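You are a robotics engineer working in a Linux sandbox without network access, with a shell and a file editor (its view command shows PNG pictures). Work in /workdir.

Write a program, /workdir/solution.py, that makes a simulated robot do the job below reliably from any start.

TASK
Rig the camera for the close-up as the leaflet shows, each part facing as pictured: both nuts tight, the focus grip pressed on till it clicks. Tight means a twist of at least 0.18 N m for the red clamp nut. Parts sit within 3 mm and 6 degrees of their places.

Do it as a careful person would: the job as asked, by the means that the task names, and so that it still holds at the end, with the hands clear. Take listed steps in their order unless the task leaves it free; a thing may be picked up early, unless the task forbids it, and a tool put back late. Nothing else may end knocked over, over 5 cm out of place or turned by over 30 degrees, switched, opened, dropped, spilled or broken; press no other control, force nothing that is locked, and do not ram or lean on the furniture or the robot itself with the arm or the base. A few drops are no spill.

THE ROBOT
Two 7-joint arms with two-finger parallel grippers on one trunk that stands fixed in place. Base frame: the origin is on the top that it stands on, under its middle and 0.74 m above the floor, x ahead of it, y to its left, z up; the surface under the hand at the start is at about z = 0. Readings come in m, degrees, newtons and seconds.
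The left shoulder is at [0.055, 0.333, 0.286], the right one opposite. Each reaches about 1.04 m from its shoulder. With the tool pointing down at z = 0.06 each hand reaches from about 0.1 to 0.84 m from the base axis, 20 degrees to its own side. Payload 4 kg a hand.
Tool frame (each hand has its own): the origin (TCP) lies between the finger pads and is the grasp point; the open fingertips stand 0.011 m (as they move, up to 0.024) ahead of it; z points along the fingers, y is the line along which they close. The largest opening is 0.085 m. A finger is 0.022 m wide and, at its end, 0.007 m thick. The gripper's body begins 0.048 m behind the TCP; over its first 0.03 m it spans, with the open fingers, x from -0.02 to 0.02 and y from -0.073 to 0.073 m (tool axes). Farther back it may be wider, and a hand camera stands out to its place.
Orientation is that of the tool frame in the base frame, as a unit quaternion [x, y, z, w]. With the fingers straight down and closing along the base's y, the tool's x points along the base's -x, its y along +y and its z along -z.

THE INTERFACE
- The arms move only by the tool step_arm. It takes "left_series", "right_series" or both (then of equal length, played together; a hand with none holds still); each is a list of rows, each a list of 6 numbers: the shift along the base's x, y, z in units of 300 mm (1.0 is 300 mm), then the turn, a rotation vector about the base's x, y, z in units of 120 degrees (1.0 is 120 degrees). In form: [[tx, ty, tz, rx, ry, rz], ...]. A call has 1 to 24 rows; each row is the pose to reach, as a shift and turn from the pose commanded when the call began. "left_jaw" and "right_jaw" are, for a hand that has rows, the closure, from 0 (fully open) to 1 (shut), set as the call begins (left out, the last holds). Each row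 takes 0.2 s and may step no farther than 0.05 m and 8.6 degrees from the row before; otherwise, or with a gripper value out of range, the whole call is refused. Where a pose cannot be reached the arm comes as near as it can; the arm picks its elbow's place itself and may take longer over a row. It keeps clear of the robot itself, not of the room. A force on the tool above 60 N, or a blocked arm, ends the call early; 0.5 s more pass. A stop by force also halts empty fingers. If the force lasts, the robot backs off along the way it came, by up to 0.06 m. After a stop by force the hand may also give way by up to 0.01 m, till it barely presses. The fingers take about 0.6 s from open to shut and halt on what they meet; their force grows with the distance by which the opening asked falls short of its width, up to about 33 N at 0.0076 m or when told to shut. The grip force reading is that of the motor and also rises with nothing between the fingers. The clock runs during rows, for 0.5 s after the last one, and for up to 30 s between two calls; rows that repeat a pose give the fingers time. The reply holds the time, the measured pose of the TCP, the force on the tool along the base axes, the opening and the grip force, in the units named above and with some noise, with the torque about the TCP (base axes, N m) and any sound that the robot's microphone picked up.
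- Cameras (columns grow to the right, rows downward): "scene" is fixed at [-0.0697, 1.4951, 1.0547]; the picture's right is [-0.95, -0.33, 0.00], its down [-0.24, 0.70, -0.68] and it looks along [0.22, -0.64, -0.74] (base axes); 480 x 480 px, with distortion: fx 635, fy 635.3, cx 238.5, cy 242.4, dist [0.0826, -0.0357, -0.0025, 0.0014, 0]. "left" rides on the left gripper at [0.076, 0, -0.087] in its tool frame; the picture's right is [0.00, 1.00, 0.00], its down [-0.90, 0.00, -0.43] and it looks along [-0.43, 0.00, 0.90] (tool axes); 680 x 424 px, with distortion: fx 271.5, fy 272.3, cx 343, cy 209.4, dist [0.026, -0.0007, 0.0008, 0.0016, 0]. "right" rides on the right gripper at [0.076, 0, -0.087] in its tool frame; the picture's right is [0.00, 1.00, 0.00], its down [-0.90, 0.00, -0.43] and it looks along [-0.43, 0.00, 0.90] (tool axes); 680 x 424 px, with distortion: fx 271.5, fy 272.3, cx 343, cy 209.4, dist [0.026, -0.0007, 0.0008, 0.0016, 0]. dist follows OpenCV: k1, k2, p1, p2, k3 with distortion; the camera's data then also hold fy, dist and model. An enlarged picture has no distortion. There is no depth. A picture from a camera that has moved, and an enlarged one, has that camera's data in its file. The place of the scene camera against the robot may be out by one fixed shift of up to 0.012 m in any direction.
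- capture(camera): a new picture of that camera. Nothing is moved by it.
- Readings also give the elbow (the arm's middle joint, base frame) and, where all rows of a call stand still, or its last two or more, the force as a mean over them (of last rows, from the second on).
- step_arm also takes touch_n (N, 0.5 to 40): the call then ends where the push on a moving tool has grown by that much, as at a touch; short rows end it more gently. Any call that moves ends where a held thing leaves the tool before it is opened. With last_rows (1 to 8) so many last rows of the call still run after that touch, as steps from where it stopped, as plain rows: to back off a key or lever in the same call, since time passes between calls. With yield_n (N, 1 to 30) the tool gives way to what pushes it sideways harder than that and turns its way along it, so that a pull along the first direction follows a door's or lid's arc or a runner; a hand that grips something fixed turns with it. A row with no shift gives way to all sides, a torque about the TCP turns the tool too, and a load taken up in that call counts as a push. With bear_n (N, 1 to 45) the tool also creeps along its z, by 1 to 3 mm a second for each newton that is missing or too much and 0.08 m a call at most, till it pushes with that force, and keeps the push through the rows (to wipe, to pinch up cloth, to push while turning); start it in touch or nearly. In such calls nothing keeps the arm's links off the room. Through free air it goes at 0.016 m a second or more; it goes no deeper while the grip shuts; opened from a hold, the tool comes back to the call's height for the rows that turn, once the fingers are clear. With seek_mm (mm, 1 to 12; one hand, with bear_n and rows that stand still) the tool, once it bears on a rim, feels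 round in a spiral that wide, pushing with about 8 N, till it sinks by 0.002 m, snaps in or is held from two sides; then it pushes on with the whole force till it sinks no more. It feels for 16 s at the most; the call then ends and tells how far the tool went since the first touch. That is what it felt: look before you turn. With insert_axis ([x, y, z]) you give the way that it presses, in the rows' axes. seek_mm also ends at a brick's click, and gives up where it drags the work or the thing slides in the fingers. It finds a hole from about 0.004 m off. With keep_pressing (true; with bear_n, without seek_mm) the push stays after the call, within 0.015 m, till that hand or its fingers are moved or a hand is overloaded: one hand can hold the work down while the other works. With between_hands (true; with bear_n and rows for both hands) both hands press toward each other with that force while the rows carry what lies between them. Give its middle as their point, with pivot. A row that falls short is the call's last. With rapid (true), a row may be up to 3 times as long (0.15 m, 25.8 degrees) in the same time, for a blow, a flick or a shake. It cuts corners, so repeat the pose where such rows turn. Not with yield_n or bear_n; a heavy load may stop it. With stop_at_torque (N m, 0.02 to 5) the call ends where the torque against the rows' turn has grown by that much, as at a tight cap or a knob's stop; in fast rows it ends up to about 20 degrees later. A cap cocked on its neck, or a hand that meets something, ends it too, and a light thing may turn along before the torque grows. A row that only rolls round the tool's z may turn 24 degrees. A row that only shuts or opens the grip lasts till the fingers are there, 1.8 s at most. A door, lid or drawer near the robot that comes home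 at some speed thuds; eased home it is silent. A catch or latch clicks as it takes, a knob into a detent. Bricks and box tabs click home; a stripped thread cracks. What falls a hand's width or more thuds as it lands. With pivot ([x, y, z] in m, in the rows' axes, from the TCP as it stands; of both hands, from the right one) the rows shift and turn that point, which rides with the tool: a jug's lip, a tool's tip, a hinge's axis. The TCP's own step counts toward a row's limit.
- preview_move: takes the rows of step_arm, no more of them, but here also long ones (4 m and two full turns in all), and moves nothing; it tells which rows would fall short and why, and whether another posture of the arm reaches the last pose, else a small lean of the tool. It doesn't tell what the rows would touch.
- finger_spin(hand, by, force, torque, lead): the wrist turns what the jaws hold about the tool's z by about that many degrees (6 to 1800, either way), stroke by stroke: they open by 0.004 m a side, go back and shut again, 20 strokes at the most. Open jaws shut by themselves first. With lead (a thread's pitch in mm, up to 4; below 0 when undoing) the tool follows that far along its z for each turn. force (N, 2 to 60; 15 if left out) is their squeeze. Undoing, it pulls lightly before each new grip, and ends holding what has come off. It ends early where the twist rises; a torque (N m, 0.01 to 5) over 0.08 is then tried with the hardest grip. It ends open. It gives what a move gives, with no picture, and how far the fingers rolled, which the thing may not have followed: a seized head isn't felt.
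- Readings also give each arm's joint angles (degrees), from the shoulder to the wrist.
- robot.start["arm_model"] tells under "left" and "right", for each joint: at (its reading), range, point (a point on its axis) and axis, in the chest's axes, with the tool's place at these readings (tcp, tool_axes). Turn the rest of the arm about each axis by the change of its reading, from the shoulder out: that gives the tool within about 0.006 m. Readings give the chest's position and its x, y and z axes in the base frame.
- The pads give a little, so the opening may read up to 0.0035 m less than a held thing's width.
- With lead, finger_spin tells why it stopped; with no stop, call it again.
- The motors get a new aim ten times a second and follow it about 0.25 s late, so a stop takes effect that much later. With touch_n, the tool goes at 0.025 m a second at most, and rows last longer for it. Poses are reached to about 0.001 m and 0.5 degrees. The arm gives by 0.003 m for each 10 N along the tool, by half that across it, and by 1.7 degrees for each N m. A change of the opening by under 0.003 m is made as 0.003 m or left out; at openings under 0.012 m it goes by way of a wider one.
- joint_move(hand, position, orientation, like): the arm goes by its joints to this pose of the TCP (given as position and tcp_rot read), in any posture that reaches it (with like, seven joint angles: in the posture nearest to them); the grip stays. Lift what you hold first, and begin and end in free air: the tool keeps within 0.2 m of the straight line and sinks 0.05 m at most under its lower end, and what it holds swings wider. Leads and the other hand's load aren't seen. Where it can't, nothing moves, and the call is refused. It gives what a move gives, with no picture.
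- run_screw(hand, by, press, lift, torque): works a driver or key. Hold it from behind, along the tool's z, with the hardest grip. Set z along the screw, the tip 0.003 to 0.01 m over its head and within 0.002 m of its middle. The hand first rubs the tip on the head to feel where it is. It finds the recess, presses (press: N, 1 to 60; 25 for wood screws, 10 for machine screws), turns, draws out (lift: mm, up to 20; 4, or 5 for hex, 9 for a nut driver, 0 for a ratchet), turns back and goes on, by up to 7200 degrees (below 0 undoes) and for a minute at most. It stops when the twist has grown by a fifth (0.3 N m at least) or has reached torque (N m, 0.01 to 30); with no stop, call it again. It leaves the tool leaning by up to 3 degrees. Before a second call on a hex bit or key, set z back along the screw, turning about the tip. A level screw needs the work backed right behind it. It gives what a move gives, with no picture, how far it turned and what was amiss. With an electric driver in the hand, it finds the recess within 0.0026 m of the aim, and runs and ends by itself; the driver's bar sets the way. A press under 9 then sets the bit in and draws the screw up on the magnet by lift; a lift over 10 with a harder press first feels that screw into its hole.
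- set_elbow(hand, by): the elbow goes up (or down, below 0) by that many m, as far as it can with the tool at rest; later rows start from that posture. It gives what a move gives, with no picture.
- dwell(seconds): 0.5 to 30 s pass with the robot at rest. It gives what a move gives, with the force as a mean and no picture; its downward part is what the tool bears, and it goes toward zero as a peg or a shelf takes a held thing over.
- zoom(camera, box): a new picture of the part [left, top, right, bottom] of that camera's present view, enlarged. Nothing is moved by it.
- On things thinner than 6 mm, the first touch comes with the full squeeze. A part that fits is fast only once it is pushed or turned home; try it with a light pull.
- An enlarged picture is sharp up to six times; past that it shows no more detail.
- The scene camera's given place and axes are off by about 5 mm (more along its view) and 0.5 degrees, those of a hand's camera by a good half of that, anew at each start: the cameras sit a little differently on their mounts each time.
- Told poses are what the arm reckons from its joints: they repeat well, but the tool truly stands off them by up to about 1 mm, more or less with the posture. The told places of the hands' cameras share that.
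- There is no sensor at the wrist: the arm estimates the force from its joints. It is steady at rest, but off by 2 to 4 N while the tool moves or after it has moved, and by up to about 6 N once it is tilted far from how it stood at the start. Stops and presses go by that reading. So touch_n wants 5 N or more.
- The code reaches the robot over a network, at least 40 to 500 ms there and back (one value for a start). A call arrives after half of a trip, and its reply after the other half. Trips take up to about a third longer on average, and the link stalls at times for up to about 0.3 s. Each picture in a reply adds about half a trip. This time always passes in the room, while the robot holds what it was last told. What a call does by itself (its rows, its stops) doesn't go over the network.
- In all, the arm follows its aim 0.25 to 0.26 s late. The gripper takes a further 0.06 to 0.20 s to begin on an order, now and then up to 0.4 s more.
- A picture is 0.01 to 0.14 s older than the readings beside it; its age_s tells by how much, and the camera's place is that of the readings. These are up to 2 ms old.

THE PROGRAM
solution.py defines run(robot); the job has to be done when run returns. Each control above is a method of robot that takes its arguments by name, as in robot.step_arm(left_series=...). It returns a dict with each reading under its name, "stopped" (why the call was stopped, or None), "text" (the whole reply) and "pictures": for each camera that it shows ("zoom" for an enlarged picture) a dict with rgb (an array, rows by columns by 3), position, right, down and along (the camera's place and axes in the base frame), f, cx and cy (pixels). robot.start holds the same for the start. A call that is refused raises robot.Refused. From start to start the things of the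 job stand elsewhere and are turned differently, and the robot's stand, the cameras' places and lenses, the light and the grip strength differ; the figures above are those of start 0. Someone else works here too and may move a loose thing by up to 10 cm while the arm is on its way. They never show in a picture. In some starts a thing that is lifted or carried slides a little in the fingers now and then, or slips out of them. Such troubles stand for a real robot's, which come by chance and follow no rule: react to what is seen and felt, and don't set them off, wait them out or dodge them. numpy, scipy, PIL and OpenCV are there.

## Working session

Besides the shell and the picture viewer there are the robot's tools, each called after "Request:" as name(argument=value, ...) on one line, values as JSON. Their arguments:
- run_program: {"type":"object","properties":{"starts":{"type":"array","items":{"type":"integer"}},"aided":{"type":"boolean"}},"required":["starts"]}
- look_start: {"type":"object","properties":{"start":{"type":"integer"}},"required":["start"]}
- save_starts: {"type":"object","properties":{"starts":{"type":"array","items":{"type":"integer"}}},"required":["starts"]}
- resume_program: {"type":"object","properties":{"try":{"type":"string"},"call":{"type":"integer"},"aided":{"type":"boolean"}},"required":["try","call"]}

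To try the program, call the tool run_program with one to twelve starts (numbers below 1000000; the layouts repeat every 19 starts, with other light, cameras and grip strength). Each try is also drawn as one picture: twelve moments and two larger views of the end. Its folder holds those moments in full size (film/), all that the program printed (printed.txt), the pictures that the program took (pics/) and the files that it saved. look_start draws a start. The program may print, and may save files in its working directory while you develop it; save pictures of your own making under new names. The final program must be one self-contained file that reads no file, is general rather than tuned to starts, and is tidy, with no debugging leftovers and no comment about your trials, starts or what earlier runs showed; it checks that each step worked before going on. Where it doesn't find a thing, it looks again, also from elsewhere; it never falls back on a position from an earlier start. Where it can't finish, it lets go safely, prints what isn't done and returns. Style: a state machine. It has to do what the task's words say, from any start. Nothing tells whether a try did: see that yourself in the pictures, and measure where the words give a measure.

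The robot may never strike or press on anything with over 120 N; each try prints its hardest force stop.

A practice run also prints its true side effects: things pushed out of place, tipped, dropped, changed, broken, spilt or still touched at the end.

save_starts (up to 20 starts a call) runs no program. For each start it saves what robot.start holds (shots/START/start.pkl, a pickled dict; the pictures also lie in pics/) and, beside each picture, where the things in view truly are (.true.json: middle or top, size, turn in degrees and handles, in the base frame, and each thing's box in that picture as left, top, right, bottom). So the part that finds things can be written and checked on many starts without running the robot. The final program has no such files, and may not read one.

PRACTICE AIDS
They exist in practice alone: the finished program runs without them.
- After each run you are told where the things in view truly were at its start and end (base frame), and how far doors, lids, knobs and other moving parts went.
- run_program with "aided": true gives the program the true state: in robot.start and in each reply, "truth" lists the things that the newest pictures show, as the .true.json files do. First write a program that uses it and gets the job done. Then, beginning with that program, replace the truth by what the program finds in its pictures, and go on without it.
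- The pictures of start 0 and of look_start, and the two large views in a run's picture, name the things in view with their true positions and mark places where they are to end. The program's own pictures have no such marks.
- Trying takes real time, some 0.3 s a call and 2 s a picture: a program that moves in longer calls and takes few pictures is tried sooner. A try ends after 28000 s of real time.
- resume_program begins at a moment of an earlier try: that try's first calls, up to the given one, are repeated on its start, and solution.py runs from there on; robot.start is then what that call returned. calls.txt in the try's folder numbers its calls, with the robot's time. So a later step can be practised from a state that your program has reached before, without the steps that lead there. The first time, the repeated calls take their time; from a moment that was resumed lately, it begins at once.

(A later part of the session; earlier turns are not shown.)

```bash
cd /workdir && cat w/src/60_planner.py
```

```text
# ---------------------------------------------------------------- planning

PITCHES = (0, 12, -12, 24, -24, 36, -36, 48, -48, 60)
LEANS = ((0, 0), (0, 15), (0, -15), (18, 0), (-18, 0), (0, 30), (0, -30), (33, 0), (-33, 0))
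CARRY_HEIGHT, BACK_OFF = 0.085, 0.08
STAGING = 3.0
PAD_POINTS = np.array(list(product(range(-10, 11, 5), [0], range(-13, 0, 3)))) * MM
# Openings to try: the margin on each side of the part (mm), the room that the hand needs (mm), and the cost.
PICK_MARGINS = ((9, 1.6, 0.0), (6, 1.6, 0.25), (4, 1.6, 0.5), (2.5, 1.0, 3.0))
RELEASE_MARGINS = ((4, 1.0, 0.0), (2.5, 1.0, 0.25))


@dataclass(frozen=True, eq=False)
class Grasp:
    """The tool's pose in a part's frame, and the part's width between the pads."""
    tool: np.ndarray
    width: float
    cost: float
    for_fitting: bool


@dataclass
class Access:
    """How the open hand gets to a grasp or away from it: its opening and the direction that leads away."""
    opening: float
    way: np.ndarray
    straight: float
    cost: float


@dataclass
class Move:
    """One pick and place; the seat is in the host's frame, or on the table if there is no host."""
    arm: Arm
    part: Thing
    grasp: Grasp
    entry: Access
    host: Thing
    seat: np.ndarray
    exit: Access
    cost: float

    @property
    def goal(self):
        return self.host.frame @ self.seat if self.host else self.seat


def holding(hold, yaw, pitch):
    """The tool's pose for a hold from above; a leaning hand keeps its fingertips at the hold's height."""
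    tip, tool = fingertip(hold.width * MM), tool_pose((0, 0, 0), hold.across + yaw, (0, pitch))
    lowest = apply(tool, [(x, 0, tip) for x in both(0.011)])[:, 2].min()
    contact = apply(tool, (-pitch / 48 * 6 * MM, 0, tip - 7 * MM))
    return shift(np.array([*hold.spot, hold.height]) * MM - (*contact[:2], lowest)) @ tool


@lru_cache(maxsize=None)
def upright_grasps(kind):
    traits = KINDS[kind]
    return [Grasp(holding(hold, yaw, pitch), hold.width * MM, hold.cost, abs(pitch) <= traits.pitch)
            for hold, yaw, pitch in product(traits.holds, range(0, 360, 180 if traits.period else 30), PITCHES)]


@lru_cache(maxsize=None)
def edge_grasps(kind):
    """Grasps by the faces of a card that stands on a long edge; some are shallow enough for one in its rack."""
    (thickness, width, length), grasps = (SHAPES[kind].high - SHAPES[kind].low) / MM, []
    holds = [Hold(90, thickness, height, (0, along), cost) for along in (0, *both(length / 2 - 1))
             for height, cost in ((width - 15, 0.5), (width - 6.3, 1.5))]
    for hold, spin, yaw, pitch in product(holds, (ON_LEFT, ON_RIGHT), (0, 180), (*PITCHES, -60)):
        tool = inverse(lying(kind, spin)) @ holding(hold, yaw, pitch)
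        if pad_contact(SHAPES[kind], tool, thickness * MM) >= 2:
            grasps.append(Grasp(tool, thickness * MM, hold.cost, tilt_of(tool) > 135))
    return grasps


def pad_contact(shape, tool, width):
    """How many of its points the worse pad has on the part."""
    pads = [apply(tool, PAD_POINTS + (0, y, fingertip(width))) for y in both(width / 2)]
    return min((shape.distance(pad) < 1.2 * MM).sum() for pad in pads)


@lru_cache(maxsize=None)
def rolling_grasps(kind, aside=0.0):
    """Grasps from all round a part, with fingertips that stay off the table on whichever face it lies."""
    traits, shape, grasps = KINDS[kind], SHAPES[kind], []
    for clasp in traits.clasps:
        width, hand = clasp.width * MM, gripper_shape(round(clasp.width) + 3)
        tip, closing = fingertip(width), (pose(yaw=90), np.eye(4), turn((1, 0, 0), 90))[clasp.axis]
        for yaw, pitch in product((0,) if traits.period or clasp.axis == 2 else range(0, 180, 30), range(-165, 181, 15)):
            tool = pose(*np.array(clasp.middle) * MM, yaw) @ closing @ tool_pose((0, 0, 0), 0, (0, pitch))
            tool = tool @ pose(aside, 0, 7 * MM - tip)
            while hand.distance(apply(inverse(tool), coarse_skin(shape))).min() < 0:
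                tool = tool @ pose(z=-2 * MM)
            corners, way = apply(tool, [(x, 0, tip) for x in both(0.011)]), tool[:3, 2]
            tool[:3, 3] += (way < -0.1) * np.maximum(shape.low + 1.6 * MM - corners.min(0), 0)
            tool[:3, 3] -= (way > 0.1) * np.maximum(corners.max(0) - shape.high + 1.6 * MM, 0)
            if pad_contact(shape, tool, width) >= (1 if kind in CARDS else 7):
                fits = kind in CARDS and clasp is traits.clasps[0] and abs(pitch) <= 45 and not aside
                grasps += [Grasp(tool @ pose(yaw=flip), width, 2.5 if aside else 0.5, fits) for flip in (0, 180)]
    return grasps


@lru_cache(maxsize=None)
def coarse_skin(shape):
    return shape.skin(0.012)


def lean_cost(tool):
    """What it costs to lean the hand so; infinite where it cannot lean that far."""
    lean = 180 - tilt_of(tool)
    return (lean / 26) ** 2 if lean < 62 and abs(tool[2, 1]) < 0.45 else math.inf


class Planner:
    """Finds grasps, viewpoints and ways that the arms can take without touching anything."""

    def __init__(self, bench, arms):
        self.bench, self.arms = bench, arms
        self.rests = {arm: arm.tool for arm in arms}
        self.failed, self.awkward = [], set()

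    def grasps(self, kind):
        """The usual grasps, more for a kind that has fallen, and off-centre ones for a kind that is hard to get at."""
        grasps = upright_grasps(kind)
        if kind in self.bench.fallen | self.awkward:
            grasps = grasps + rolling_grasps(kind) + (edge_grasps(kind) if kind in CARDS else [])
        if kind in self.awkward:
            grasps = grasps + rolling_grasps(kind, -0.011) + rolling_grasps(kind, 0.011)
        return grasps

    def reaches(self, arm, tool):
        """Whether the arm can take the pose, clear of the resting arm and of what is tall."""
        links = arm.links(tool)
        if links is None:
            return False
        other = next(other for other in self.arms if other is not arm)
        resting = other.links(self.rests[other])
        if resting is not None and np.linalg.norm(links[:, None] - resting, axis=2).min() < 0.16:
            return False
        return nearest_gap(links[6:-5], self.bench.robot[:1] + self.bench.stands, 0.07) >= 0.07

    def gap(self, tool, width, solids, limit, spacing=3.5 * MM):
        """The hand's room among the solids, up to a limit; the robot's own body counts as wider."""
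        pads, rest = (apply(tool, points) for points in hand_skin(round(width / MM), spacing))
        if pads[:, 2].min() < 0.8 * MM or rest[:, 2].min() < 6 * MM:
            return -1.0
        return min(nearest_gap(pads, solids, limit), nearest_gap(rest, solids, limit + 3 * MM) - 2 * MM,
                   nearest_gap(rest, self.bench.robot, limit + 11 * MM) - 10 * MM)

    def access(self, arm, shape, frame, grasp, solids, margins, straight):
        """The best way to take a part at this pose, or to leave it there; it moves straight up for a stretch."""
        tool, load = frame @ grasp.tool, (shape, inverse(grasp.tool))

        def clear(poses, width, obstacles, need=MM):
            return all(self.reaches(arm, at) and self.gap(at, width, obstacles, need) >= need for at in poses)

        top = raised(tool, straight)
        if lean_cost(tool) == math.inf or not clear((tool, raised(tool, straight / 2), top), grasp.width, solids):
            return None
        ways = [way for way in (-tool[:3, 2], UP)[:2 if lean_cost(tool) > 0.02 else 1]
                if all(self.is_free(arm, raised(top, distance, way), grasp.width, solids, MM, load)
                       for distance in (0.02, 0.045, BACK_OFF))]
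        joints = arm.posture(tool)[0]
        strain = lean_cost(tool) / 2 + max(abs(joints[6]) - 150, 0) / 20 + max(30 - joints[5], 0) / 10
        for margin, need, cost in margins:
            opening = min(max(grasp.width + 2 * margin * MM, 0.0125), FULL_OPENING)
            for way in ways:
                poses = [raised(tool, distance, way) for distance in (0, 0.01, 0.025, 0.05, BACK_OFF)]
                if clear(poses, opening, solids + [(shape, frame)], need * MM):
                    tightness = 2 - self.gap(tool, opening, solids, 2 * need * MM) / (need * MM)
                    pads = apply(tool, hand_skin(round(opening / MM), 0.01)[0])
                    cluttered = self.bench.clutter.query(pads)[0].min() < 7 * MM
                    return Access(opening, way, straight, cost + strain + 0.8 * tightness + 2 * cluttered)
        return None

    def entry(self, arm, part, frame, grasp):
        if any(tried is grasp and by is arm and apart(at, frame)[0] < 0.01 for by, tried, at in self.failed):
            return None
        straight = KINDS[part.kind].guide * MM + 5 * MM if part.host else 0.022 if part.kind in CARDS else 0.012
        return self.access(arm, part.shape, frame, grasp, self.bench.solids(part), PICK_MARGINS, straight)

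    def fittings(self, part, host, seat, keep=None):
        """The ways to put a part on its seat, cheapest first, each as a move without an entry."""
        traits, solids, moves = KINDS[part.kind], self.bench.solids(part), []
        for arm in self.arms:
            for grasp in self.grasps(part.kind):
                if not grasp.for_fitting or keep and (arm, grasp) != keep:
                    continue
                for yaw in range(0, 360, traits.period or 30):
                    goal = raised(host.frame @ seat @ pose(yaw=yaw), traits.drop * MM)
                    access = self.access(arm, part.shape, goal, grasp, solids, RELEASE_MARGINS, (traits.guide + 15) * MM)
                    if access:
                        flipped = part.kind in CARDS and apart(part.frame, goal)[1] > 120
                        cost = grasp.cost + access.cost + 1.5 * flipped + 0.8 * (arm.side == 'right')
                        cost += abs(arm.posture(goal @ grasp.tool)[0][6]) / 90 * (part.kind == 'nut')
                        moves.append(Move(arm, part, grasp, None, host, seat @ pose(yaw=yaw), access, cost))
        return sorted(moves, key=lambda move: move.cost)

    def cheapest(self, fittings, frame, limit=math.inf):
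        """The cheapest of the fittings that can start with the part at this pose."""
        best, entries = None, {}
        for move in fittings:
            if move.cost >= limit:
                break
            if (move.arm, move.grasp) not in entries:
                entries[move.arm, move.grasp] = self.entry(move.arm, move.part, frame, move.grasp)
            entry = entries[move.arm, move.grasp]
            if entry and move.cost + entry.cost < limit:
                whole = replace(move, entry=entry, cost=move.cost + entry.cost)
                if self.can_carry(whole, frame):
                    best, limit = whole, whole.cost
        return best

    def staging(self, part, spin, cost_from, limit=math.inf):
        """A move that lays the part on bare table, turned by `spin`; cost_from(pose, limit) prices going on from there."""
        shape, solids, picks = part.shape, self.bench.solids(part), []
        resting = max(twins(part.kind, lying(part.kind, spin)), key=lambda twin: twin[2, :3] @ part.frame[2, :3])
        for arm, grasp in product(self.arms, self.grasps(part.kind)):
            entry = lean_cost(resting @ grasp.tool) < math.inf and self.entry(arm, part, part.frame, grasp)
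            if entry:
                picks.append((STAGING + grasp.cost / 2 + entry.cost + 0.4 * (arm.side == 'right'), arm, grasp, entry))
        picks = sorted(picks, key=lambda pick: pick[0] + lean_cost(resting @ pick[2].tool) / 2)[:6]
        floor = min((pick[0] + lean_cost(resting @ pick[2].tool) / 2 for pick in picks), default=math.inf)
        best, (spots, taken) = None, self.bench.free_spots(part)
        for spot, yaw in product(spots, range(0, 360, 45)):
            seat = pose(*spot, 0, yaw) @ resting
            if floor < limit and taken.query(apply(seat, coarse_skin(shape))[:, :2])[0].min() > 0.016:
                later = cost_from(seat, limit - floor)
                for cost, arm, grasp, entry in picks:
                    access = cost + later < limit and self.access(arm, shape, seat, grasp, solids, PICK_MARGINS, 0.012)
                    if access and cost + later + access.cost < limit:
                        move = Move(arm, part, grasp, entry, None, seat, access, cost + later + access.cost)
                        if self.can_carry(move, part.frame):
                            best, limit = move, move.cost - 0.3
        return best

    def plan(self, part, host, seat):
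        """The next move that brings the part toward its seat, or None."""
        def cost_from(frame, limit):
            move = self.cheapest(fittings, frame, limit)
            return move.cost if move else math.inf

        def cost_of_rolling(frame, _):
            rolls = [grasp for grasp in rolling_grasps(part.kind) if lean_cost(grasp.tool) < math.inf]
            entries = (self.entry(arm, part, frame, grasp) for arm, grasp in product(self.arms, rolls))
            return min((entry.cost for entry in entries if entry), default=math.inf)

        kind, fittings = part.kind, self.fittings(part, host, seat)
        direct = self.cheapest(fittings, part.frame)
        fallen = kind in self.bench.fallen and tilt_of(part.frame) > 30
        if not fittings or kind in CARDS and (direct or not fallen) or direct and direct.cost < fittings[0].cost + STAGING:
            return direct
        for spin in KINDS[kind].falls if kind in CARDS else (STANDING,):
            direct = self.staging(part, spin, cost_from, direct.cost if direct else math.inf) or direct
        if direct or not fallen:
            return direct
        moves = [(move.cost + 4 * (spin not in SIDES), move) for spin in KINDS[kind].falls
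                 for move in [self.staging(part, spin, cost_of_rolling)] if move]
        return min(moves, key=lambda pair: pair[0])[1] if moves else None

    def clearing(self, part, host, seat):
        """A move that takes a loose neighbour out of the way to the part or to its seat, or None."""
        places = np.array([part.centre, (host.frame @ seat)[:3, 3]])

        def nearness(point):
            return np.linalg.norm(places - point, axis=1).min()

        def cost_from(frame, _):
            return 0.0 if nearness(frame[:3, 3]) > 0.17 else math.inf

        loose = [thing for thing in self.bench.things
                 if thing is not part and not thing.host and KINDS[thing.kind].holds and thing.kind not in CARDS]
        for other in sorted(loose, key=lambda thing: nearness(thing.centre))[:4]:
            self.bench.things.remove(other)
            helps = self.plan(part, host, seat)
            self.bench.things.append(other)
            move = helps and self.staging(other, STANDING, cost_from)
            if move:
                return move
        return None

    def tipping_paths(self, part):
        """Places and shifts for the fingertips that tip a flat part off its edge, toward its underside first."""
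        across = unit(np.cross(part.frame[:3, 1], UP))
        height = self.bench.top_of(part) - 5 * MM
        return [((*(apply(part.frame, (*np.array(hold.spot) * MM, 0.007)) - way * 0.026)[:2], height), way * 0.03)
                for way in sorted((across, -across), key=lambda way: way @ part.frame[:3, 2])
                for hold in KINDS[part.kind].holds]

    def drawing_paths(self, part, skip):
        """Places and shifts for the fingertips that bear on a part and draw it into the open, but for the best few."""
        def tightness(length):
            end = skin[:, :2] + length[:2]
            return 0.3 * min(np.linalg.norm(spot - end.mean(0)) for spot in spots) - taken.query(end)[0].mean()

        skin, solids = apply(part.frame, part.shape.skin(0.004)), self.bench.solids(part)
        (spots, taken), snug = self.bench.free_spots(part), nearest_gap(skin, solids, 0.0) - 2 * MM
        lengths = [pose(yaw=yaw)[:3, 0] * distance for yaw in range(0, 360, 30) for distance in (0.015, 0.04)]
        lengths = sorted((length for length in lengths
                          if all(nearest_gap(skin + length * share, solids, 0.0) > snug for share in (0.3, 0.6, 1))),
                         key=tightness)
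        places = []
        for offset in ((0, 0), (0.01, 0), (-0.01, 0), (0, 0.01), (0, -0.01)):
            under = np.linalg.norm(skin[:, :2] - part.centre[:2] - offset, axis=1) < 0.009
            places += [(*(part.centre[:2] + offset), skin[under, 2].max() - 2 * MM)] if under.any() else []
        return [(place, length) for length in lengths[skip:] + lengths[:skip] for place in places]

    def stroke(self, part, skip):
        """The arm, the first pose and the shift of a free stroke with the shut fingertips over a part, or None."""
        on_edge = part.kind in ('clamp', 'bar') and tilt_of(part.frame) > 60
        solids, paths = self.bench.solids(part), self.tipping_paths(part) if on_edge else self.drawing_paths(part, skip)
        for (place, length), lean, roll, arm in product(paths, LEANS[:5], (0, 45, -45, 90, -90, 135, -135), self.arms):
            start = tool_pose(place, arm.polar(shift(place))[1] + 180 + roll, lean) @ pose(z=-fingertip(0))
            start = raised(start, place[2] - apply(start, hand_skin(0, 0.01)[0])[:, 2].min())
            poses = [shift(step) @ start for step in (length, length / 2, 0 * UP, 0.02 * UP, 0.04 * UP)]
            if all(self.is_free(arm, at, 0.0, solids, MM) for at in poses):
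                return arm, start, length
        return None

    def is_free(self, arm, tool, width, solids, room, load=None):
        """Whether the hand, with its (shape, pose in the tool's frame) load, has this much room."""
        if not self.reaches(arm, tool) or self.gap(tool, width, solids, room, 0.01) < room:
            return False
        return not load or nearest_gap(apply(tool @ load[1], coarse_skin(load[0])), solids, room) >= room

    def can_carry(self, move, frame):
        """Whether there is a free way for a move's part from this pose to its goal."""
        grasp, part = move.grasp, move.part
        start = raised(raised(frame @ grasp.tool, move.entry.straight), BACK_OFF / 2, move.entry.way)
        goal = raised(move.goal @ grasp.tool, move.exit.straight + 0.01)
        return bool(self.route(move.arm, start, goal, grasp.width, self.bench.solids(part), (part.shape, inverse(grasp.tool))))

    def route(self, arm, start, goal, width, solids, load=None):
        """Poses that lead up, round the shoulder and down to the goal, or None."""
        def free(poses, room):
            return all(self.is_free(arm, at, width, solids, room, load) for at in poses)

        def tops(end, height, shifts):
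            """The poses that can be reached in a straight line from an end, higher and farther in or out."""
            hanging = end[2, 3] - apply(end @ load[1], load[0].corners)[:, 2].min() if load else 0.025
            radius, bearing, z, yaw, *lean = arm.polar(end)
            options = (arm.at_polar(radius + out, bearing, max(z, height + hanging), yaw, *(lean if abs(out) < 0.1 else ()))
                       for out in shifts)
            return [top for top in options if free(between(end, top, 0.025), MM)]

        if apart(start, goal)[0] < 0.06 and apart(start, goal)[1] < 30 and free(between(start, goal, 0.01), 2 * MM):
            return between(start, goal, 0.03)
        for shifts in ((0,), (0, -0.06, 0.06, -0.15, 0.15)):
            for height in CARRY_HEIGHT + np.array([0, 0.03, 0.06, 0.09, 0.13, 0.17, 0.22]):
                for ends in product(tops(start, height, shifts), tops(goal, height, shifts)):
                    for bulge in (0, 0.07, -0.07, 0.14, -0.14):
                        fine = arm.swing(*ends, bulge, 0.5)
                        if all(arm.posture(at) for at in fine) and free(fine[1:-2], 0.012) and free(fine[:1] + fine[-2:], 3 * MM):
                            poses = between(start, ends[0], 0.04) + arm.swing(*ends, bulge) + between(ends[1], goal, 0.04)
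                            return [at for at, last in zip(poses, [start] + poses) if not np.allclose(at, last)] or [goal]
        return None

    def vantage(self, arm, target, distance, yaw, solids, load=None):
        """A free pose from which the camera sees the target, as near as can be to the wish."""
        wishes = [(farther / 0.04 + abs(aside) / 25 + math.hypot(*tilt) / 14, farther, aside, tilt)
                  for farther in (0, 0.04, 0.09) for aside in range(-40, 41, 20)
                  for tilt in LEANS]
        for _, farther, aside, tilt in sorted(wishes, key=lambda wish: wish[0]):
            tool = tool_pose(target, yaw + aside, tilt) @ pose(z=-distance - farther)
            if self.is_free(arm, tool, FULL_OPENING, solids, 0.014, load):
                return tool
        return None
```

```bash
cd /workdir && sed -n 1,270p w/src/80_job.py
```

```text
# ---------------------------------------------------------------- the job

HOSTS = {host for _, host, _ in LEAFLET}
FASTENED = ('nut', 'grip')
SURROUNDS = Shape([box(both(45), both(45), (-15, 20), DARK)]).corners
PINNED, PIN_TOUCH = ('clamp', 'nut', 'grip'), 15.0
FEELERS = ((0, 0), (-0.5, 0), (0, -0.8), (-1.2, 0), (1.1, 0), (0, 0.9), (-2.4, 0), (2.4, 0), (1.2, -1.2), (-1.2, 1.2),
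           (-1.2, -1.2), (1.2, 1.2), (4, 0), (-4, 0))
NUT_TORQUE, NUT_PITCH, PRESS_FORCE = 0.3, 1.0, 36.0
DIP = 2 * MM
PATIENCE, MOST_ROUNDS, MOST_REVIEWS = 12, 30, 4


class Job(Pilot):
    """The state machine; each state is a method that returns the next state."""

    def __init__(self, robot):
        super().__init__(robot)
        self.fitted, self.origins = {}, {}
        self.step, self.move, self.lost_at = None, None, None
        self.setbacks, self.rounds, self.stalls, self.fastenings, self.reviews = (Counter() for _ in range(5))
        self.attempts, self.searches, self.review_due = 0, 0, False

    def run(self):
        state = self.survey
        while state:
            try:
                state = state()
            except Setback as setback:
                print(f'{state.__name__}: {setback}')
                self.setbacks[self.step] += 1
                state = self.recover if self.setbacks[self.step] < PATIENCE else self.finish

    # Finding things

    def survey(self):
        """Finds the sled and the kit, and how the left camera sits on its hand."""
        self.fold()
        views = self.tour(FIRST_STOPS, 40 * self.setbacks[None])
        shape = SHAPES['sled']
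        guess = Sweep(views, (0.2, -0.1), (0.5, 0.8), 0.17).search(shape, np.eye(4), 360, 1)[0][1]
        frame, self.arm.correction = calibrate(alone(shape), guess, views, self.arm.correction, 8 * MM)
        if judge(shape, frame, views).score < KINDS['sled'].proof:
            raise Setback('the sled is not in sight')
        self.bench.things = [Thing('sled', frame)]
        self.make_room()
        views += self.tour(MORE_STOPS)
        self.travel(tool_pose((frame[0, 3] + 0.05, frame[1, 3], SURVEY_HEIGHT), 180, (0, 30)))
        views.append(self.look())
        self.calibrate_on(self.bench.sled, views)
        self.bench.map_table(self.bench.recognise_all(views))
        return self.search if self.bench.lacks_parts() else self.choose

    def search(self):
        """Looks over the whole table for what is missing, from other sides than before."""
        self.searches += 1
        views = self.tour(FIRST_STOPS + MORE_STOPS, 70 * (-1) ** self.searches)
        for rack in self.bench.all_of('card rack') if any(self.bench.missing(kind) for kind in CARDS) else ():
            views += self.circle(rack.centre, 0.16, (-110, 0, 110), apply(rack.frame, rack.shape.corners * 1.5))
        self.bench.recognise_all(views, 0.8)
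        note('searched', [kind for kind in KINDS if self.bench.missing(kind)])
        if self.step is not None and not self.candidates():
            kind = LEAFLET[self.step][0]
            self.bench.fallen.add(kind)
            self.bench.recognise_all(views, 0.8)
            if not self.candidates():
                raise Setback(f'the {kind} is not in sight')
        return self.choose

    def lose(self, place, fallen):
        """Forgets where the part is, so that it will be looked for round this place."""
        self.bench.things.remove(self.part)
        self.held, self.lost_at = None, place * [1, 1, 0]
        if fallen:
            self.bench.fallen.add(self.part.kind)
            self.review_due = True

    def look_round(self):
        """Looks for a part round the place where it was lost."""
        place, self.lost_at = self.lost_at, None
        self.bench.refresh(self.circle(place, 0.2, (-110, 0, 110)), place, self.review_due)
        note('looked round', [kind for kind in KINDS if self.bench.missing(kind)], [(t.kind, t.centre * 1e3, tilt_of(t.frame)) for t in self.bench.all_of(self.part.kind)])
        return self.search if self.bench.lacks_parts() else self.choose

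    # Choosing and taking a part

    def candidates(self):
        """The parts that could serve for the present step; one that already lies on the rig comes first."""
        parts = [part for part in self.bench.all_of(LEAFLET[self.step][0]) if part not in self.fitted.values()]
        return [part for part in parts if part.host] or parts

    def choose(self):
        """Plans the next move toward the leaflet's first open step."""
        if self.lost_at is not None:
            return self.look_round
        if self.review_due and self.reviews[self.is_rigged()] < MOST_REVIEWS:
            return self.review
        self.step = next((step for step in range(len(LEAFLET)) if step not in self.fitted), None)
        self.rounds[self.step] += 1
        if self.step is None or self.rounds[self.step] > MOST_ROUNDS:
            return self.finish
        parts = self.candidates()
        if not parts:
            return self.search
        for self.part in parts:
            if self.is_home(self.part.frame):
                self.part.put(self.goal(), self.seat()[0])
                return self.examine
        moves = [move for move in (self.planner.plan(part, *self.seat()) for part in parts) if move]
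        if not moves and self.stalls[self.step]:
            moves = [move for move in (self.planner.clearing(part, *self.seat()) for part in parts) if move]
        if not moves:
            self.planner.failed.clear()
            self.planner.awkward.add(self.part.kind)
            self.stalls[self.step] += 1
            note('!! no hand can take the', self.part.kind, self.part.centre * 1e3, tilt_of(self.part.frame))
            if self.part.host:
                return self.examine
            return self.drag if self.stalls[self.step] % 3 == 0 else self.scrutinize
        self.move = min(moves, key=lambda move: move.cost)
        self.part = self.move.part
        self.use(self.move.arm)
        if not self.arm.calibrated:
            self.calibrate_on(self.bench.sled if self.move.host else self.part)
        return self.inspect

    def scrutinize(self):
        """Looks closely all round a part that no hand seems able to take."""
        part, side = self.part, 25 * (-1) ** self.stalls[self.step]
        self.use_eye(part.centre)
        self.measure(self.circle(part.centre, 0.11, (side - 105, side, side + 105), apply(part.frame, part.shape.corners), 0.03))
        return self.choose

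    def drag(self):
        """Shifts a part that no hand can take with the shut fingertips, and has it looked for again."""
        stroke = self.planner.stroke(self.part, (self.stalls[self.step] // 3 - 1) % 3)
        if stroke is None:
            raise Setback(f'no finger can get at the {self.part.kind}')
        arm, start, length = stroke
        self.use(arm)
        self.travel(raised(start, 0.04), 0.0)
        touched = arm.play(between(arm.aim, start, 0.002), touch_n=TOUCH)
        note('drag', arm.side, start[:3, 3] * 1e3, length * 1e3, 180 - tilt_of(start), touched, (arm.tool - start)[:3, 3] * 1e3, arm.reading('wrist_force'))
        push = {'bear_n': TOUCH} if touched else {'touch_n': 2 * TOUCH}
        arm.play(between(arm.aim, shift(length) @ arm.aim, 0.003), **push)
        note('dragged', (arm.tool - start)[:3, 3] * 1e3, arm.reading('wrist_force'))
        arm.forget_aim()
        self.line(raised(arm.aim, 0.06), 0.015)
        self.lose(self.part.centre + length, True)
        return self.choose

    def seat(self):
        """What the present step's part goes on, and its pose in that thing's frame."""
        _, host, place = LEAFLET[self.step]
        return self.bench.all_of(host)[0], shift(np.array(place) * MM)

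    def goal(self):
        host, seat = self.seat()
        return host.frame @ seat

    def rule_out(self, frame, reason=''):
        """Keeps the planner from choosing the present grasp again at this pose of the part; gives the setback."""
        self.planner.failed.append((self.arm, self.move.grasp, frame))
        return Setback(reason)

    def measure(self, views):
        """Takes the part's pose from close pictures; the last of them has to show it."""
        part, before = self.part, self.part.frame
        sweep = Sweep(views, part.centre - 0.04, part.centre + 0.04, 0.16)
        verdict, frame = self.bench.locate(part.kind, sweep, part)
        if part.host or part.kind in self.bench.fallen or verdict.edges < 0.6:
            verdict, frame = self.bench.locate_askew(part.kind, sweep, (verdict, frame), part)
            frame = foot_first(part, frame, views) if part.kind in BLOCKS else frame
        latest = judge(part.shape, frame, views[-1:], self.obstacles(part))
        note('inspect', verdict, latest, apart(frame, part.frame), frame[:3, 3] * 1e3, tilt_of(frame))
        by_shape = KINDS[part.kind].period and min(verdict.edges, latest.edges) > 0.72 and latest.extent > 0.3
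        if not by_shape and (verdict.score < 0.36 or verdict.colours < 0.3 or latest.score < 0.3):
            self.bench.rejected.append((part.kind, before))
            self.lose(part.centre, part.host is not None)
            raise Setback(f'the {part.kind} is not where it was')
        if not KINDS[part.kind].period and frame[2, 2] * before[2, 2] > 0.99:
            frame = swivelled(frame, frame[:3, 3], UP, yaw_of(before) - yaw_of(frame))
        if tilt_of(frame) > 15:
            self.bench.fallen.add(part.kind)
        part.put(frame, part.host)

    def inspect(self):
        """Measures the part closely, just before taking it."""
        move, part, before = self.move, self.part, self.part.frame
        hover = raised(before @ move.grasp.tool, BACK_OFF, move.entry.way)
        if not self.way_to(hover, move.entry.opening):
            raise self.rule_out(before, f'there is no free way to the {part.kind}')
        one_side_tells = not (KINDS[part.kind].period or part.host or part.kind in self.bench.fallen)
        views = [] if one_side_tells else self.look_across(part, hover, 0.02)
        self.travel(hover, move.entry.opening)
        self.measure(views + [self.look_at(part, 0.02)])
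        distance, angle = apart(before, part.frame)
        move.entry = self.planner.entry(self.arm, part, part.frame, move.grasp)
        return self.grasp if move.entry and distance < 0.015 and angle < 20 else self.choose

    def grasp(self):
        """Closes the fingers on the part, down to its bed if it is a card that lies flat, and lifts it clear."""
        move, arm, part = self.move, self.arm, self.part
        flatness = part.frame[2, 0] if part.kind in CARDS else 0.0
        tool = raised(part.frame @ move.grasp.tool, -DIP * flatness * (abs(flatness) > 0.7), part.frame[:3, 0])
        self.line(raised(tool, BACK_OFF - 0.01, move.entry.way), width=move.entry.opening)
        stopped = arm.play(between(arm.aim, tool, 0.005), touch_n=TOUCH)
        if stopped and apart(arm.tool, tool)[0] > 2 * MM:
            raise self.rule_out(part.frame, f'the fingers met something on their way to the {part.kind}')
        arm.set_width(0)
        note('gripped', stopped, arm.width, arm.reading('grip_force'), difference(tool, arm.tool) * 1e3)
        if not self.is_gripped():
            raise self.rule_out(part.frame, f'the fingers did not close on the {part.kind}')
        view = self.look(self.near_pads(part.frame))
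        held = self.fit_load(view, inverse(tool) @ part.frame, 3 * MM, GRIPPED)
        note('in hand', self.judge_load(view, held), (held - inverse(tool) @ part.frame)[:3, 3] * 1e3, np.degrees(difference(inverse(tool) @ part.frame, held)[3:]))
        if self.judge_load(view, held).edges < 0.5 and self.setbacks[self.step] < 3:
            raise Setback(f'the {part.kind} does not sit in the hand as it should')
        self.held = held
        if not part.host:
            self.origins[part] = part.frame
        top = raised(arm.aim, move.entry.straight)
        self.follow(between(arm.aim, top, 0.008) + between(top, raised(top, BACK_OFF / 2, move.entry.way), 0.02))
        return self.carry

    def is_gripped(self):
        width = self.move.grasp.width
        return max(width - 4.5 * MM, 1.5 * MM) < self.arm.width < width + 2.5 * MM

    # Putting it in its place

    def seat_tool(self, height):
        """The tool's pose that holds the part this high over its goal."""
        return raised(self.move.goal, height) @ inverse(self.held)

    def mouth(self):
        """How high over its goal the part meets its guides."""
        return KINDS[self.part.kind].guide * MM if self.move.host else self.move.exit.straight - 6 * MM

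    def watch_load(self, *more):
        """A picture of the held part and of further points, and the part's pose in the hand by that picture."""
        if not self.is_gripped():
            raise Setback(f'the {self.part.kind} has left the hand')
        view = self.look(np.vstack([self.near_pads(self.arm.tool @ self.held), *more]))
        return view, self.track_load(view)

    def carry(self):
        """Brings the part high over its goal and makes sure of the sled and of the part's seat in the hand."""
        move, low = self.move, self.mouth() + 0.02
        over = self.bench.top_of(self.bench.sled, self.part) + 0.015 - move.goal[2, 3] - self.part.shape.low[2]
        high = move.host and over > low and self.planner.reaches(self.arm, self.seat_tool(over))
        self.travel(self.seat_tool(over if high else low))
        self.held = self.watch_load()[1]
        if move.host and not self.measure_sled([self.hide_load(self.look(apply(move.goal, SURROUNDS * 1.8)))], 5 * MM):
            self.find_sled()
            fittings = self.planner.fittings(self.part, *self.seat(), (self.arm, move.grasp))
            self.move = fittings[0] if fittings else self.way_back()
            self.travel(self.seat_tool(self.mouth() + 0.02))
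        self.line(self.seat_tool(self.mouth() + 0.02), 0.02)
        self.attempts = 0
        return self.align

    def way_back(self):
        """The move that returns the held part to where it was taken from, if the hand can; else the present move."""
        move, origin = self.move, self.origins[self.part]
        straight = 0.022 if self.part.kind in CARDS else 0.012
        access = self.planner.access(self.arm, self.part.shape, origin, move.grasp, self.obstacles(), PICK_MARGINS, straight)
        return replace(move, host=None, seat=origin, exit=access) if access else move
```

```bash
cd /workdir && sed -n 271,530p w/src/80_job.py; cat w/dbg.py; cat /tmp/cfg.py; cat w/build.sh
```

```text
    def align(self):
        """Measures the held part and its seat in one picture, just above the guides."""
        move = self.move
        self.line(self.seat_tool(self.mouth() + 0.006), 0.005, touch_n=TOUCH)
        view, self.held = self.watch_load(apply(raised(move.goal, self.mouth() / 2), SURROUNDS))
        if move.host:
            view = self.hide_load(view)
            if not self.measure_sled([view], 2.5 * MM):
                raise Setback('the sled is not where it was')
            if move.host.host:
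                frame, share = self.refit(move.host, [view], 1.5 * MM, MEASURED)
                note('host', share, difference(move.host.frame, frame) * 1e3)
                move.host.put(frame, move.host.host)
        return self.insert

    def insert(self):
        """Lowers the part into its guides; each new attempt feels for them a little farther aside."""
        arm, mouth = self.arm, self.mouth()
        drop = KINDS[self.part.kind].drop * MM if self.move.host else 0.0
        aside = self.seat_tool(0)[:3, :2] @ FEELERS[self.attempts] * [MM, MM, 0]
        above, entered, seated = (shift(aside) @ self.seat_tool(height)
                                  for height in (mouth + 0.004, max(mouth - 0.005, drop), drop))
        self.line(above, 0.01)
        force = PIN_TOUCH if self.move.host and self.part.kind in PINNED else TOUCH
        stopped = arm.play(between(above, entered, 0.0015) + between(entered, seated, 0.003), touch_n=force)
        short = arm.tool[2, 3] - seated[2, 3]
        note('inserted', self.attempts, stopped, difference(seated, arm.tool) * 1e3, arm.reading('wrist_force'))
        if not self.is_gripped():
            raise Setback(f'the {self.part.kind} has left the hand')
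        if not self.move.host:
            if short > 0.005 and self.move.seat is not self.origins[self.part]:
                self.bench.occupy(self.part.shape, self.move.seat)
                raise Setback(f'the place for the {self.part.kind} is not free')
            return self.release if short < 0.007 else self.retry
        if short > max(mouth - 0.005 - drop, 0.002):
            return self.retry
        if short > 0.004:
            stopped = arm.play(between(arm.aim, seated, 0.002), touch_n=2 * TOUCH)
            note('pushed', stopped, difference(seated, arm.tool) * 1e3)
        return self.settle

    def settle(self):
        """Makes sure, before letting go, that the part went in and that neither it nor the bar gave way instead."""
        move, corners = self.move, self.part.shape.corners
        on_bar = move.host.kind == 'bar'
        view, held = self.watch_load(*([apply(move.host.frame, move.host.shape.corners)] if on_bar else []))
        rise = (apply(view.tool @ held, corners) - apply(move.goal, corners))[:, 2].max()
        note('settle', rise * 1e3 - KINDS[self.part.kind].drop)
        if rise > (KINDS[self.part.kind].drop + 5.5) * MM and self.setbacks[self.step] < 2:
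            return self.retry
        return self.retry if on_bar and self.is_tipped(move.host, self.hide_load(view)) else self.release

    def retry(self):
        """Lifts the part off the rim that it has met."""
        self.attempts += 1
        self.lift(self.mouth() + 0.006)
        if self.attempts == len(FEELERS):
            raise Setback(f'the {self.part.kind} does not go in')
        return self.align

    def lift(self, height):
        aim = self.arm.aim
        self.line(raised(aim, max(self.seat_tool(height)[2, 3] - aim[2, 3], 0.005)), 0.006)

    def release(self):
        """Opens the fingers and backs off."""
        move = self.move
        self.arm.set_width(move.exit.opening)
        self.held = None
        self.part.put(self.goal() if move.host else move.goal, move.host)
        self.line(raised(self.arm.aim, BACK_OFF, move.exit.way), 0.015)
        return self.verify if move.host else self.choose

    # Fastening

    def tighten(self):
        """Runs the nut down, centring the hand between turns, till the twist has stopped it twice running."""
        self.use(self.move.arm)
        arm, stops, opening = self.arm, 0, 0.042
        tool = raised(self.move.goal @ self.move.grasp.tool, -2.5 * MM)
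        self.travel(raised(tool, 0.045), opening)
        self.line(tool, 0.005, touch_n=TOUCH)
        for _ in range(9):
            reply = self.link.call('finger_spin', hand=arm.side, by=120 if stops else 720, torque=NUT_TORQUE, lead=NUT_PITCH)
            arm.forget_aim()
            note('spin', (arm.tool - tool)[:3, 3] * 1e3, reply['text'])
            stops = stops + 1 if 'twist' in (reply['stopped'] or '') else 0
            arm.set_width(opening)
            if stops == 2:
                self.fastenings[self.step] += 1
                self.line(raised(arm.aim, BACK_OFF), 0.015)
                return self.verify
            self.line(tool_pose(tool[:3, 3], yaw_and_lean(arm.tool)[0]), 0.01)
        raise Setback('the nut does not come tight')

    def press(self):
        """Presses the focus grip on with the shut fingertips till it is heard to snap in."""
        self.use(self.move.arm)
        top = raised(self.goal(), self.part.shape.high[2] + fingertip(0))
        tool = tool_pose(top[:3, 3], yaw_and_lean(self.move.goal @ self.move.grasp.tool)[0])
        self.travel(raised(tool, 0.04), 0.0)
        self.line(raised(tool, 0.012), 0.01, touch_n=TOUCH)
        force = PRESS_FORCE + 4 * bool(self.setbacks[self.step])
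        stopped = self.arm.play(between(self.arm.aim, raised(tool, -0.016), 0.0015), touch_n=force)
        note('pressed', stopped, difference(tool, self.arm.tool) * 1e3, self.arm.reading('wrist_force'), self.link.heard)
        self.line(raised(tool, BACK_OFF - 0.02), 0.012, FULL_OPENING / 2)
        if 'snap' not in self.link.heard and 'click' not in self.link.heard:
            raise Setback('the focus grip did not click')
        self.fastenings[self.step] += 1
        return self.verify

    # Checking

    def toward_goal(self, frame):
        return min(twins(self.part.kind, frame), key=lambda twin: apart(twin, self.goal())[1])

    def is_home(self, frame):
        """Whether the part would be on its seat at this pose; one that is yet to be fastened may stand higher."""
        offset = inverse(self.goal()) @ self.toward_goal(frame)
        if self.part.kind in FASTENED and not self.fastenings[self.step]:
            offset[2, 3] = max(offset[2, 3] - 0.007, min(offset[2, 3], 0))
        angle = apart(offset, np.eye(4))[1] if KINDS[self.part.kind].period else tilt_of(offset)
        return np.linalg.norm(offset[:3, 3]) < 3 * MM and angle < 5

    def measure_fitted(self, views):
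        self.measure_sled(views, 3 * MM, self.part)
        return self.appraise(self.part, self.goal(), views)

    def verify(self):
        """Looks whether the part sits on its seat."""
        part = self.part
        views = [self.look_at(part, 0.04)]
        if part.kind in HOSTS or part.kind == 'rod':
            views += self.look_across(part, self.arm.tool, 0.04)
        verdict, frame = self.measure_fitted(views)
        return self.accept(frame) if self.is_home(frame) and verdict.edges > 0.62 and verdict.score > 0.36 else self.examine

    def examine(self):
        """Looks all round a part that may not be on its seat; if it is not, it will be taken again."""
        part = self.part
        self.use_eye(part.centre)
        distance = self.bench.top_of(part) - part.centre[2] + 0.08
        views = self.circle(part.centre, distance, (-110, 0, 110), apply(part.frame, part.shape.corners * 1.3))
        verdict, frame = self.measure_fitted(views)
        if verdict.edges < 0.7:
            sweep = Sweep(views, part.centre - 0.05, part.centre + 0.05, 0.16)
            verdict, frame = self.bench.locate_askew(part.kind, sweep, (verdict, frame), part)
        fastenings = self.fastenings[self.step]
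        if verdict.edges < 0.48 or verdict.score < 0.26:
            self.fastenings[self.step] = 0
            self.lose(part.centre, True)
            raise Setback(f'the {part.kind} is not on its seat')
        if self.is_home(frame) or fastenings > 1:
            return self.accept(frame)
        if fastenings:
            return self.fasten()
        part.put(frame, part.host)
        raise Setback(f'the {part.kind} sits askew')

    def fasten(self):
        return self.tighten if self.part.kind == 'nut' else self.press

    def accept(self, frame):
        """Counts the step as done once its part is fast; gives the next state."""
        part = self.part
        if part.kind in FASTENED and not self.fastenings[self.step]:
            return self.fasten()
        part.put(self.toward_goal(frame) if part.kind in HOSTS else self.goal(), part.host)
        self.fitted[self.step] = part
        self.review_due |= self.is_rigged()
        return self.choose

    def is_rigged(self):
        return len(self.fitted) == len(LEAFLET)

    def review(self):
        """Looks over the rig after a fall and at the end, and opens the step of a part that has left its seat."""
        self.reviews[self.is_rigged()] += 1
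        self.review_due = False
        sled = self.bench.sled
        self.use(self.arms[0])
        views = self.circle(sled.centre, self.bench.top_of(sled) + 0.08, (-100, 0, 100))
        if not self.measure_sled(views, 4 * MM):
            self.find_sled()
        for step, part in reversed(self.fitted.items()):
            if part.kind not in FASTENED + ('rod', 'clamp') and len(self.bench.family(part)) == 1:
                self.step, self.part = step, part
                verdict, frame = self.appraise(part, self.goal(), views)
                if verdict.extent > 0.6 and (verdict.edges < 0.45 or not self.is_home(frame)):
                    del self.fitted[step]
                    self.review_due = True
                    return self.examine
        return self.choose

    # Setbacks and the end

    def recover(self):
        """Gets the hand clear after a setback, and takes up the work again."""
        arm = self.arm
        arm.forget_aim()
        if not self.bench.stands:
            return self.survey
        if self.held is not None and self.is_gripped():
            self.lift(self.mouth() + 0.02)
            self.use(arm)
            if self.setbacks[self.step] % 2 == 0:
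                self.rule_out(self.origins[self.part])
            if self.setbacks[self.step] % 2 == 0 or not self.move.host:
                self.move = self.way_back()
            return self.carry
        if self.held is not None and self.move.host and apart(arm.tool, self.seat_tool(0))[0] < self.mouth() + 0.012:
            self.part.put(self.goal(), self.move.host)
            self.held, self.review_due = None, True
            self.line(raised(arm.aim, BACK_OFF), 0.015)
            return self.examine
        if self.held is not None:
            back = (self.origins[self.part] - arm.tool)[:3, 3] * [1, 1, 0]
            self.lose(arm.tool[:3, 3] + unit(back) * min(np.linalg.norm(back), 0.08), True)
        self.back_off()
        return self.choose

    def back_off(self):
        """Opens the fingers a little and draws the hand back from whatever it is near."""
        arm = self.arm
        if not self.planner.is_free(arm, arm.tool, arm.width, self.obstacles(), 0.014):
            arm.set_width(min(arm.width + 0.012, FULL_OPENING))
            self.line(raised(arm.aim, 0.06, -arm.tool[:3, 2]), 0.015)

    def set_down(self):
        """Leaves the held part where it was taken from or, failing that, on what lies under it."""
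        arm = self.arm
        with suppress(Setback):
            self.travel(raised(self.origins[self.part], 0.03) @ inverse(self.held))
        arm.play(between(arm.aim, raised(arm.aim, -arm.aim[2, 3]), 0.004), touch_n=TOUCH)
        self.part.put(arm.tool @ self.held)
        self.held = None

    def finish(self):
        """Leaves the hands empty and clear, and tells what is not done."""
        undone = [LEAFLET[step][0] for step in range(len(LEAFLET)) if step not in self.fitted]
        print('not fitted: ' + ', '.join(undone) if undone else 'the camera is rigged')
        with suppress(Setback):
            self.arm.forget_aim()
            if self.held is not None and self.is_gripped():
                self.set_down()
            self.held = None
            self.back_off()
            self.park()
        return None


def run(robot):
    Job(robot).run()


# ---- development harness (not part of the final program)
import os, pickle, time, re, traceback, resource, builtins
np.set_printoptions(precision=1, suppress=True, linewidth=200)
JOB = None
START = int(re.findall(r'start(\d+)', os.getcwd())[-1])
COUNT = dict(calls=0, looks=0)
def brief(t): return ' | '.join(l for l in t.split('\n') if not re.match(r'(left_|right_|chest|time_s)', l) and 'joints allow' not in l)
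def note(*a):
    def f(v):
        if isinstance(v, Verdict): return f'[e{v.edges:.2f} c{v.colours:.2f} x{v.extent:.1f} s{v.score:.2f}]'
        if isinstance(v, (float, np.floating)): return f'{v:.3f}' if abs(v) > .1 else f'{v:.4f}'
        if isinstance(v, tuple): return '(' + ' '.join(f(x) for x in v) + ')'
        if isinstance(v, str): return brief(v)
        return re.sub(r'\s+', ' ', str(v))
    with open('notes.txt', 'a') as o: builtins.print(f"  c{COUNT['calls']} v{COUNT['looks']}", *map(f, a), file=o)
def print(*a, **k):
    note('!!', *a)
    if 'TEST DROP' not in a[0] and (not GO_ON or a[0].startswith(('GIVING', 'not fitted', 'the camera is'))): builtins.print(f"c{COUNT['calls']} s{JOB.step}", *[str(x)[:110] for x in a], flush=True)
_call = Link.call
def call(self, name, **k):
    r = _call(self, name, **k); COUNT['calls'] += 1
    with open('log.txt', 'a') as f:
        sd = JOB.arm.side
        f.write(f"{COUNT['calls']} t={self.reply['time_s']} {STATE[0]} {name} { {a: (len(b) if 'series' in a else round(b, 2) if isinstance(b, float) else b) for a, b in k.items()} } p={self.reply[sd+'_position']} F={self.reply[sd+'_wrist_force']} w={self.reply[sd+'_grip_width']} q={self.reply[sd+'_joint angles']} {brief(r['text']) if name != 'zoom' else ''}\n")
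    if 'heard' in r['text']: note('HEARD', STATE[0], r['text'])
    return r
Link.call = call
_look = Pilot.look
def look(self, *a, **k):
    v = _look(self, *a, **k); COUNT['looks'] += 1
    os.makedirs('my', exist_ok=True); n = f"my/{COUNT['looks']:03d}"
    cv2.imwrite(n + '.png', v.rgb[..., ::-1])
    th = self.bench.things
    pickle.dump((v.frame, v.f, v.centre, [v.tool], dict(grey=v.grey, width=self.arm.width, side=self.arm.side, corr=self.arm.correction, held=self.held,
        part=th.index(self.part) if self.part in th else None, things=[(t.kind, t.frame, th.index(t.host) if t.host in th else None) for t in th],
        stands=[f for _, f in self.bench.stands], fallen=set(self.bench.fallen), state=STATE[0], step=self.step, truth=self.link.reply.get('truth'))), open(n + '.pkl', 'wb'))
    return v
Pilot.look = look
STATE = ['']
def traced(name):
    f = getattr(Job, name)
    def g(self):
        STATE[0] = name
        if name == 'inspect':
            m = self.move
            note(f"== t={self.link.reply['time_s']:.0f} step {self.step} {m.part.kind} {m.arm.side} l{180-tilt_of(m.part.frame@m.grasp.tool):.0f}/{180-tilt_of(m.goal@m.grasp.tool):.0f} tilt {tilt_of(m.part.frame):.0f}/{tilt_of(m.goal):.0f} w{m.grasp.width*1e3:.0f} open {m.entry.opening*1e3:.0f}/{m.exit.opening*1e3:.0f} cost {m.cost:.1f} {'' if m.host else 'STAGE'}")
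        return f(self)
    g.__name__ = name
    setattr(Job, name, g)
_carry = Job.carry
def carry(self):
    where = DROPS.get(START, {}).get(self.step)
    if where is not None and self.move.host:
        del DROPS[START][self.step]
        goal = self.seat_tool(max(self.mouth() + 0.02, self.bench.top_of(self.bench.sled, self.part) + 0.015 - self.move.goal[2, 3] - self.part.shape.low[2]))
        poses = self.planner.route(self.arm, self.arm.aim, goal, self.arm.width, self.obstacles(), self.load())
        n = min(where, len(poses))
        self.follow(poses[:n])
        self.arm.play(poses[n:n + 1] or [self.arm.aim], min(self.arm.width + 0.008, FULL_OPENING))
        self.arm.set_width(0)
        raise Setback('TEST DROP of the ' + self.part.kind)
    return _carry(self)
Job.carry = carry
_finish = Job.finish
def finish(self):
    if GO_ON and self.step is not None and LEAFLET[self.step][0] not in HOSTS and self.held is None:
        print('GIVING UP'); self.fitted[self.step] = Thing('nut', np.eye(4)); self.lost_at = None
        if not self.candidates() and self.bench.missing(LEAFLET[self.step][0]): self.bench.things.append(Thing(LEAFLET[self.step][0], pose(5, 5))); self.fitted[self.step] = self.bench.things[-1]
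        return self.recover
    return _finish(self)
Job.finish = finish
for n in ('survey', 'choose', 'search', 'look_round', 'inspect', 'grasp', 'carry', 'align', 'insert', 'settle', 'retry', 'tighten', 'press', 'release', 'verify', 'examine', 'recover', 'review', 'drag', 'scrutinize', 'finish'):
    if hasattr(Job, n): traced(n)
_cal = Pilot.calibrate_on
def cal(self, thing, *a):
    _cal(self, thing, *a); note('calibrated', self.arm.side, thing.kind, difference(np.eye(4), self.arm.correction) * 1e3, thing.frame[:3, 3] * 1e3, yaw_of(thing.frame))
Pilot.calibrate_on = cal
def run(robot):
    global JOB
    JOB = Job(robot)
    for s in range(len(LEAFLET)):
        if START in STEPS and s not in STEPS[START]: JOB.fitted[s] = Thing('nut', np.eye(4))
    t = time.process_time()
    try: JOB.run()
    except Exception: note(traceback.format_exc()); builtins.print(traceback.format_exc()[-500:])
    builtins.print('END', JOB.link.reply['time_s'], COUNT, 'cpu', round(time.process_time() - t), 'MB', resource.getrusage(resource.RUSAGE_SELF).ru_maxrss // 1024)
STEPS, DROPS, GO_ON = {}, {}, False
GO_ON=True
_r=np.random.default_rng(START)
_w=np.array([.4,.4,.7,.7,.5,.5,.8,.8,1,2,2,.8,1.2,1.2,1,1,1,1,1.6])
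DROPS={START:{int(s):int(_r.choice([0,0,0,2,4,6])) for s in _r.choice(19,4,replace=False,p=_w/_w.sum())}}
#!/bin/bash
# usage: build.sh [extra files...]
cd /workdir
cat w/src/*.py "$@" > solution.py
python3 -c "import ast;ast.parse(open('solution.py').read())"
```

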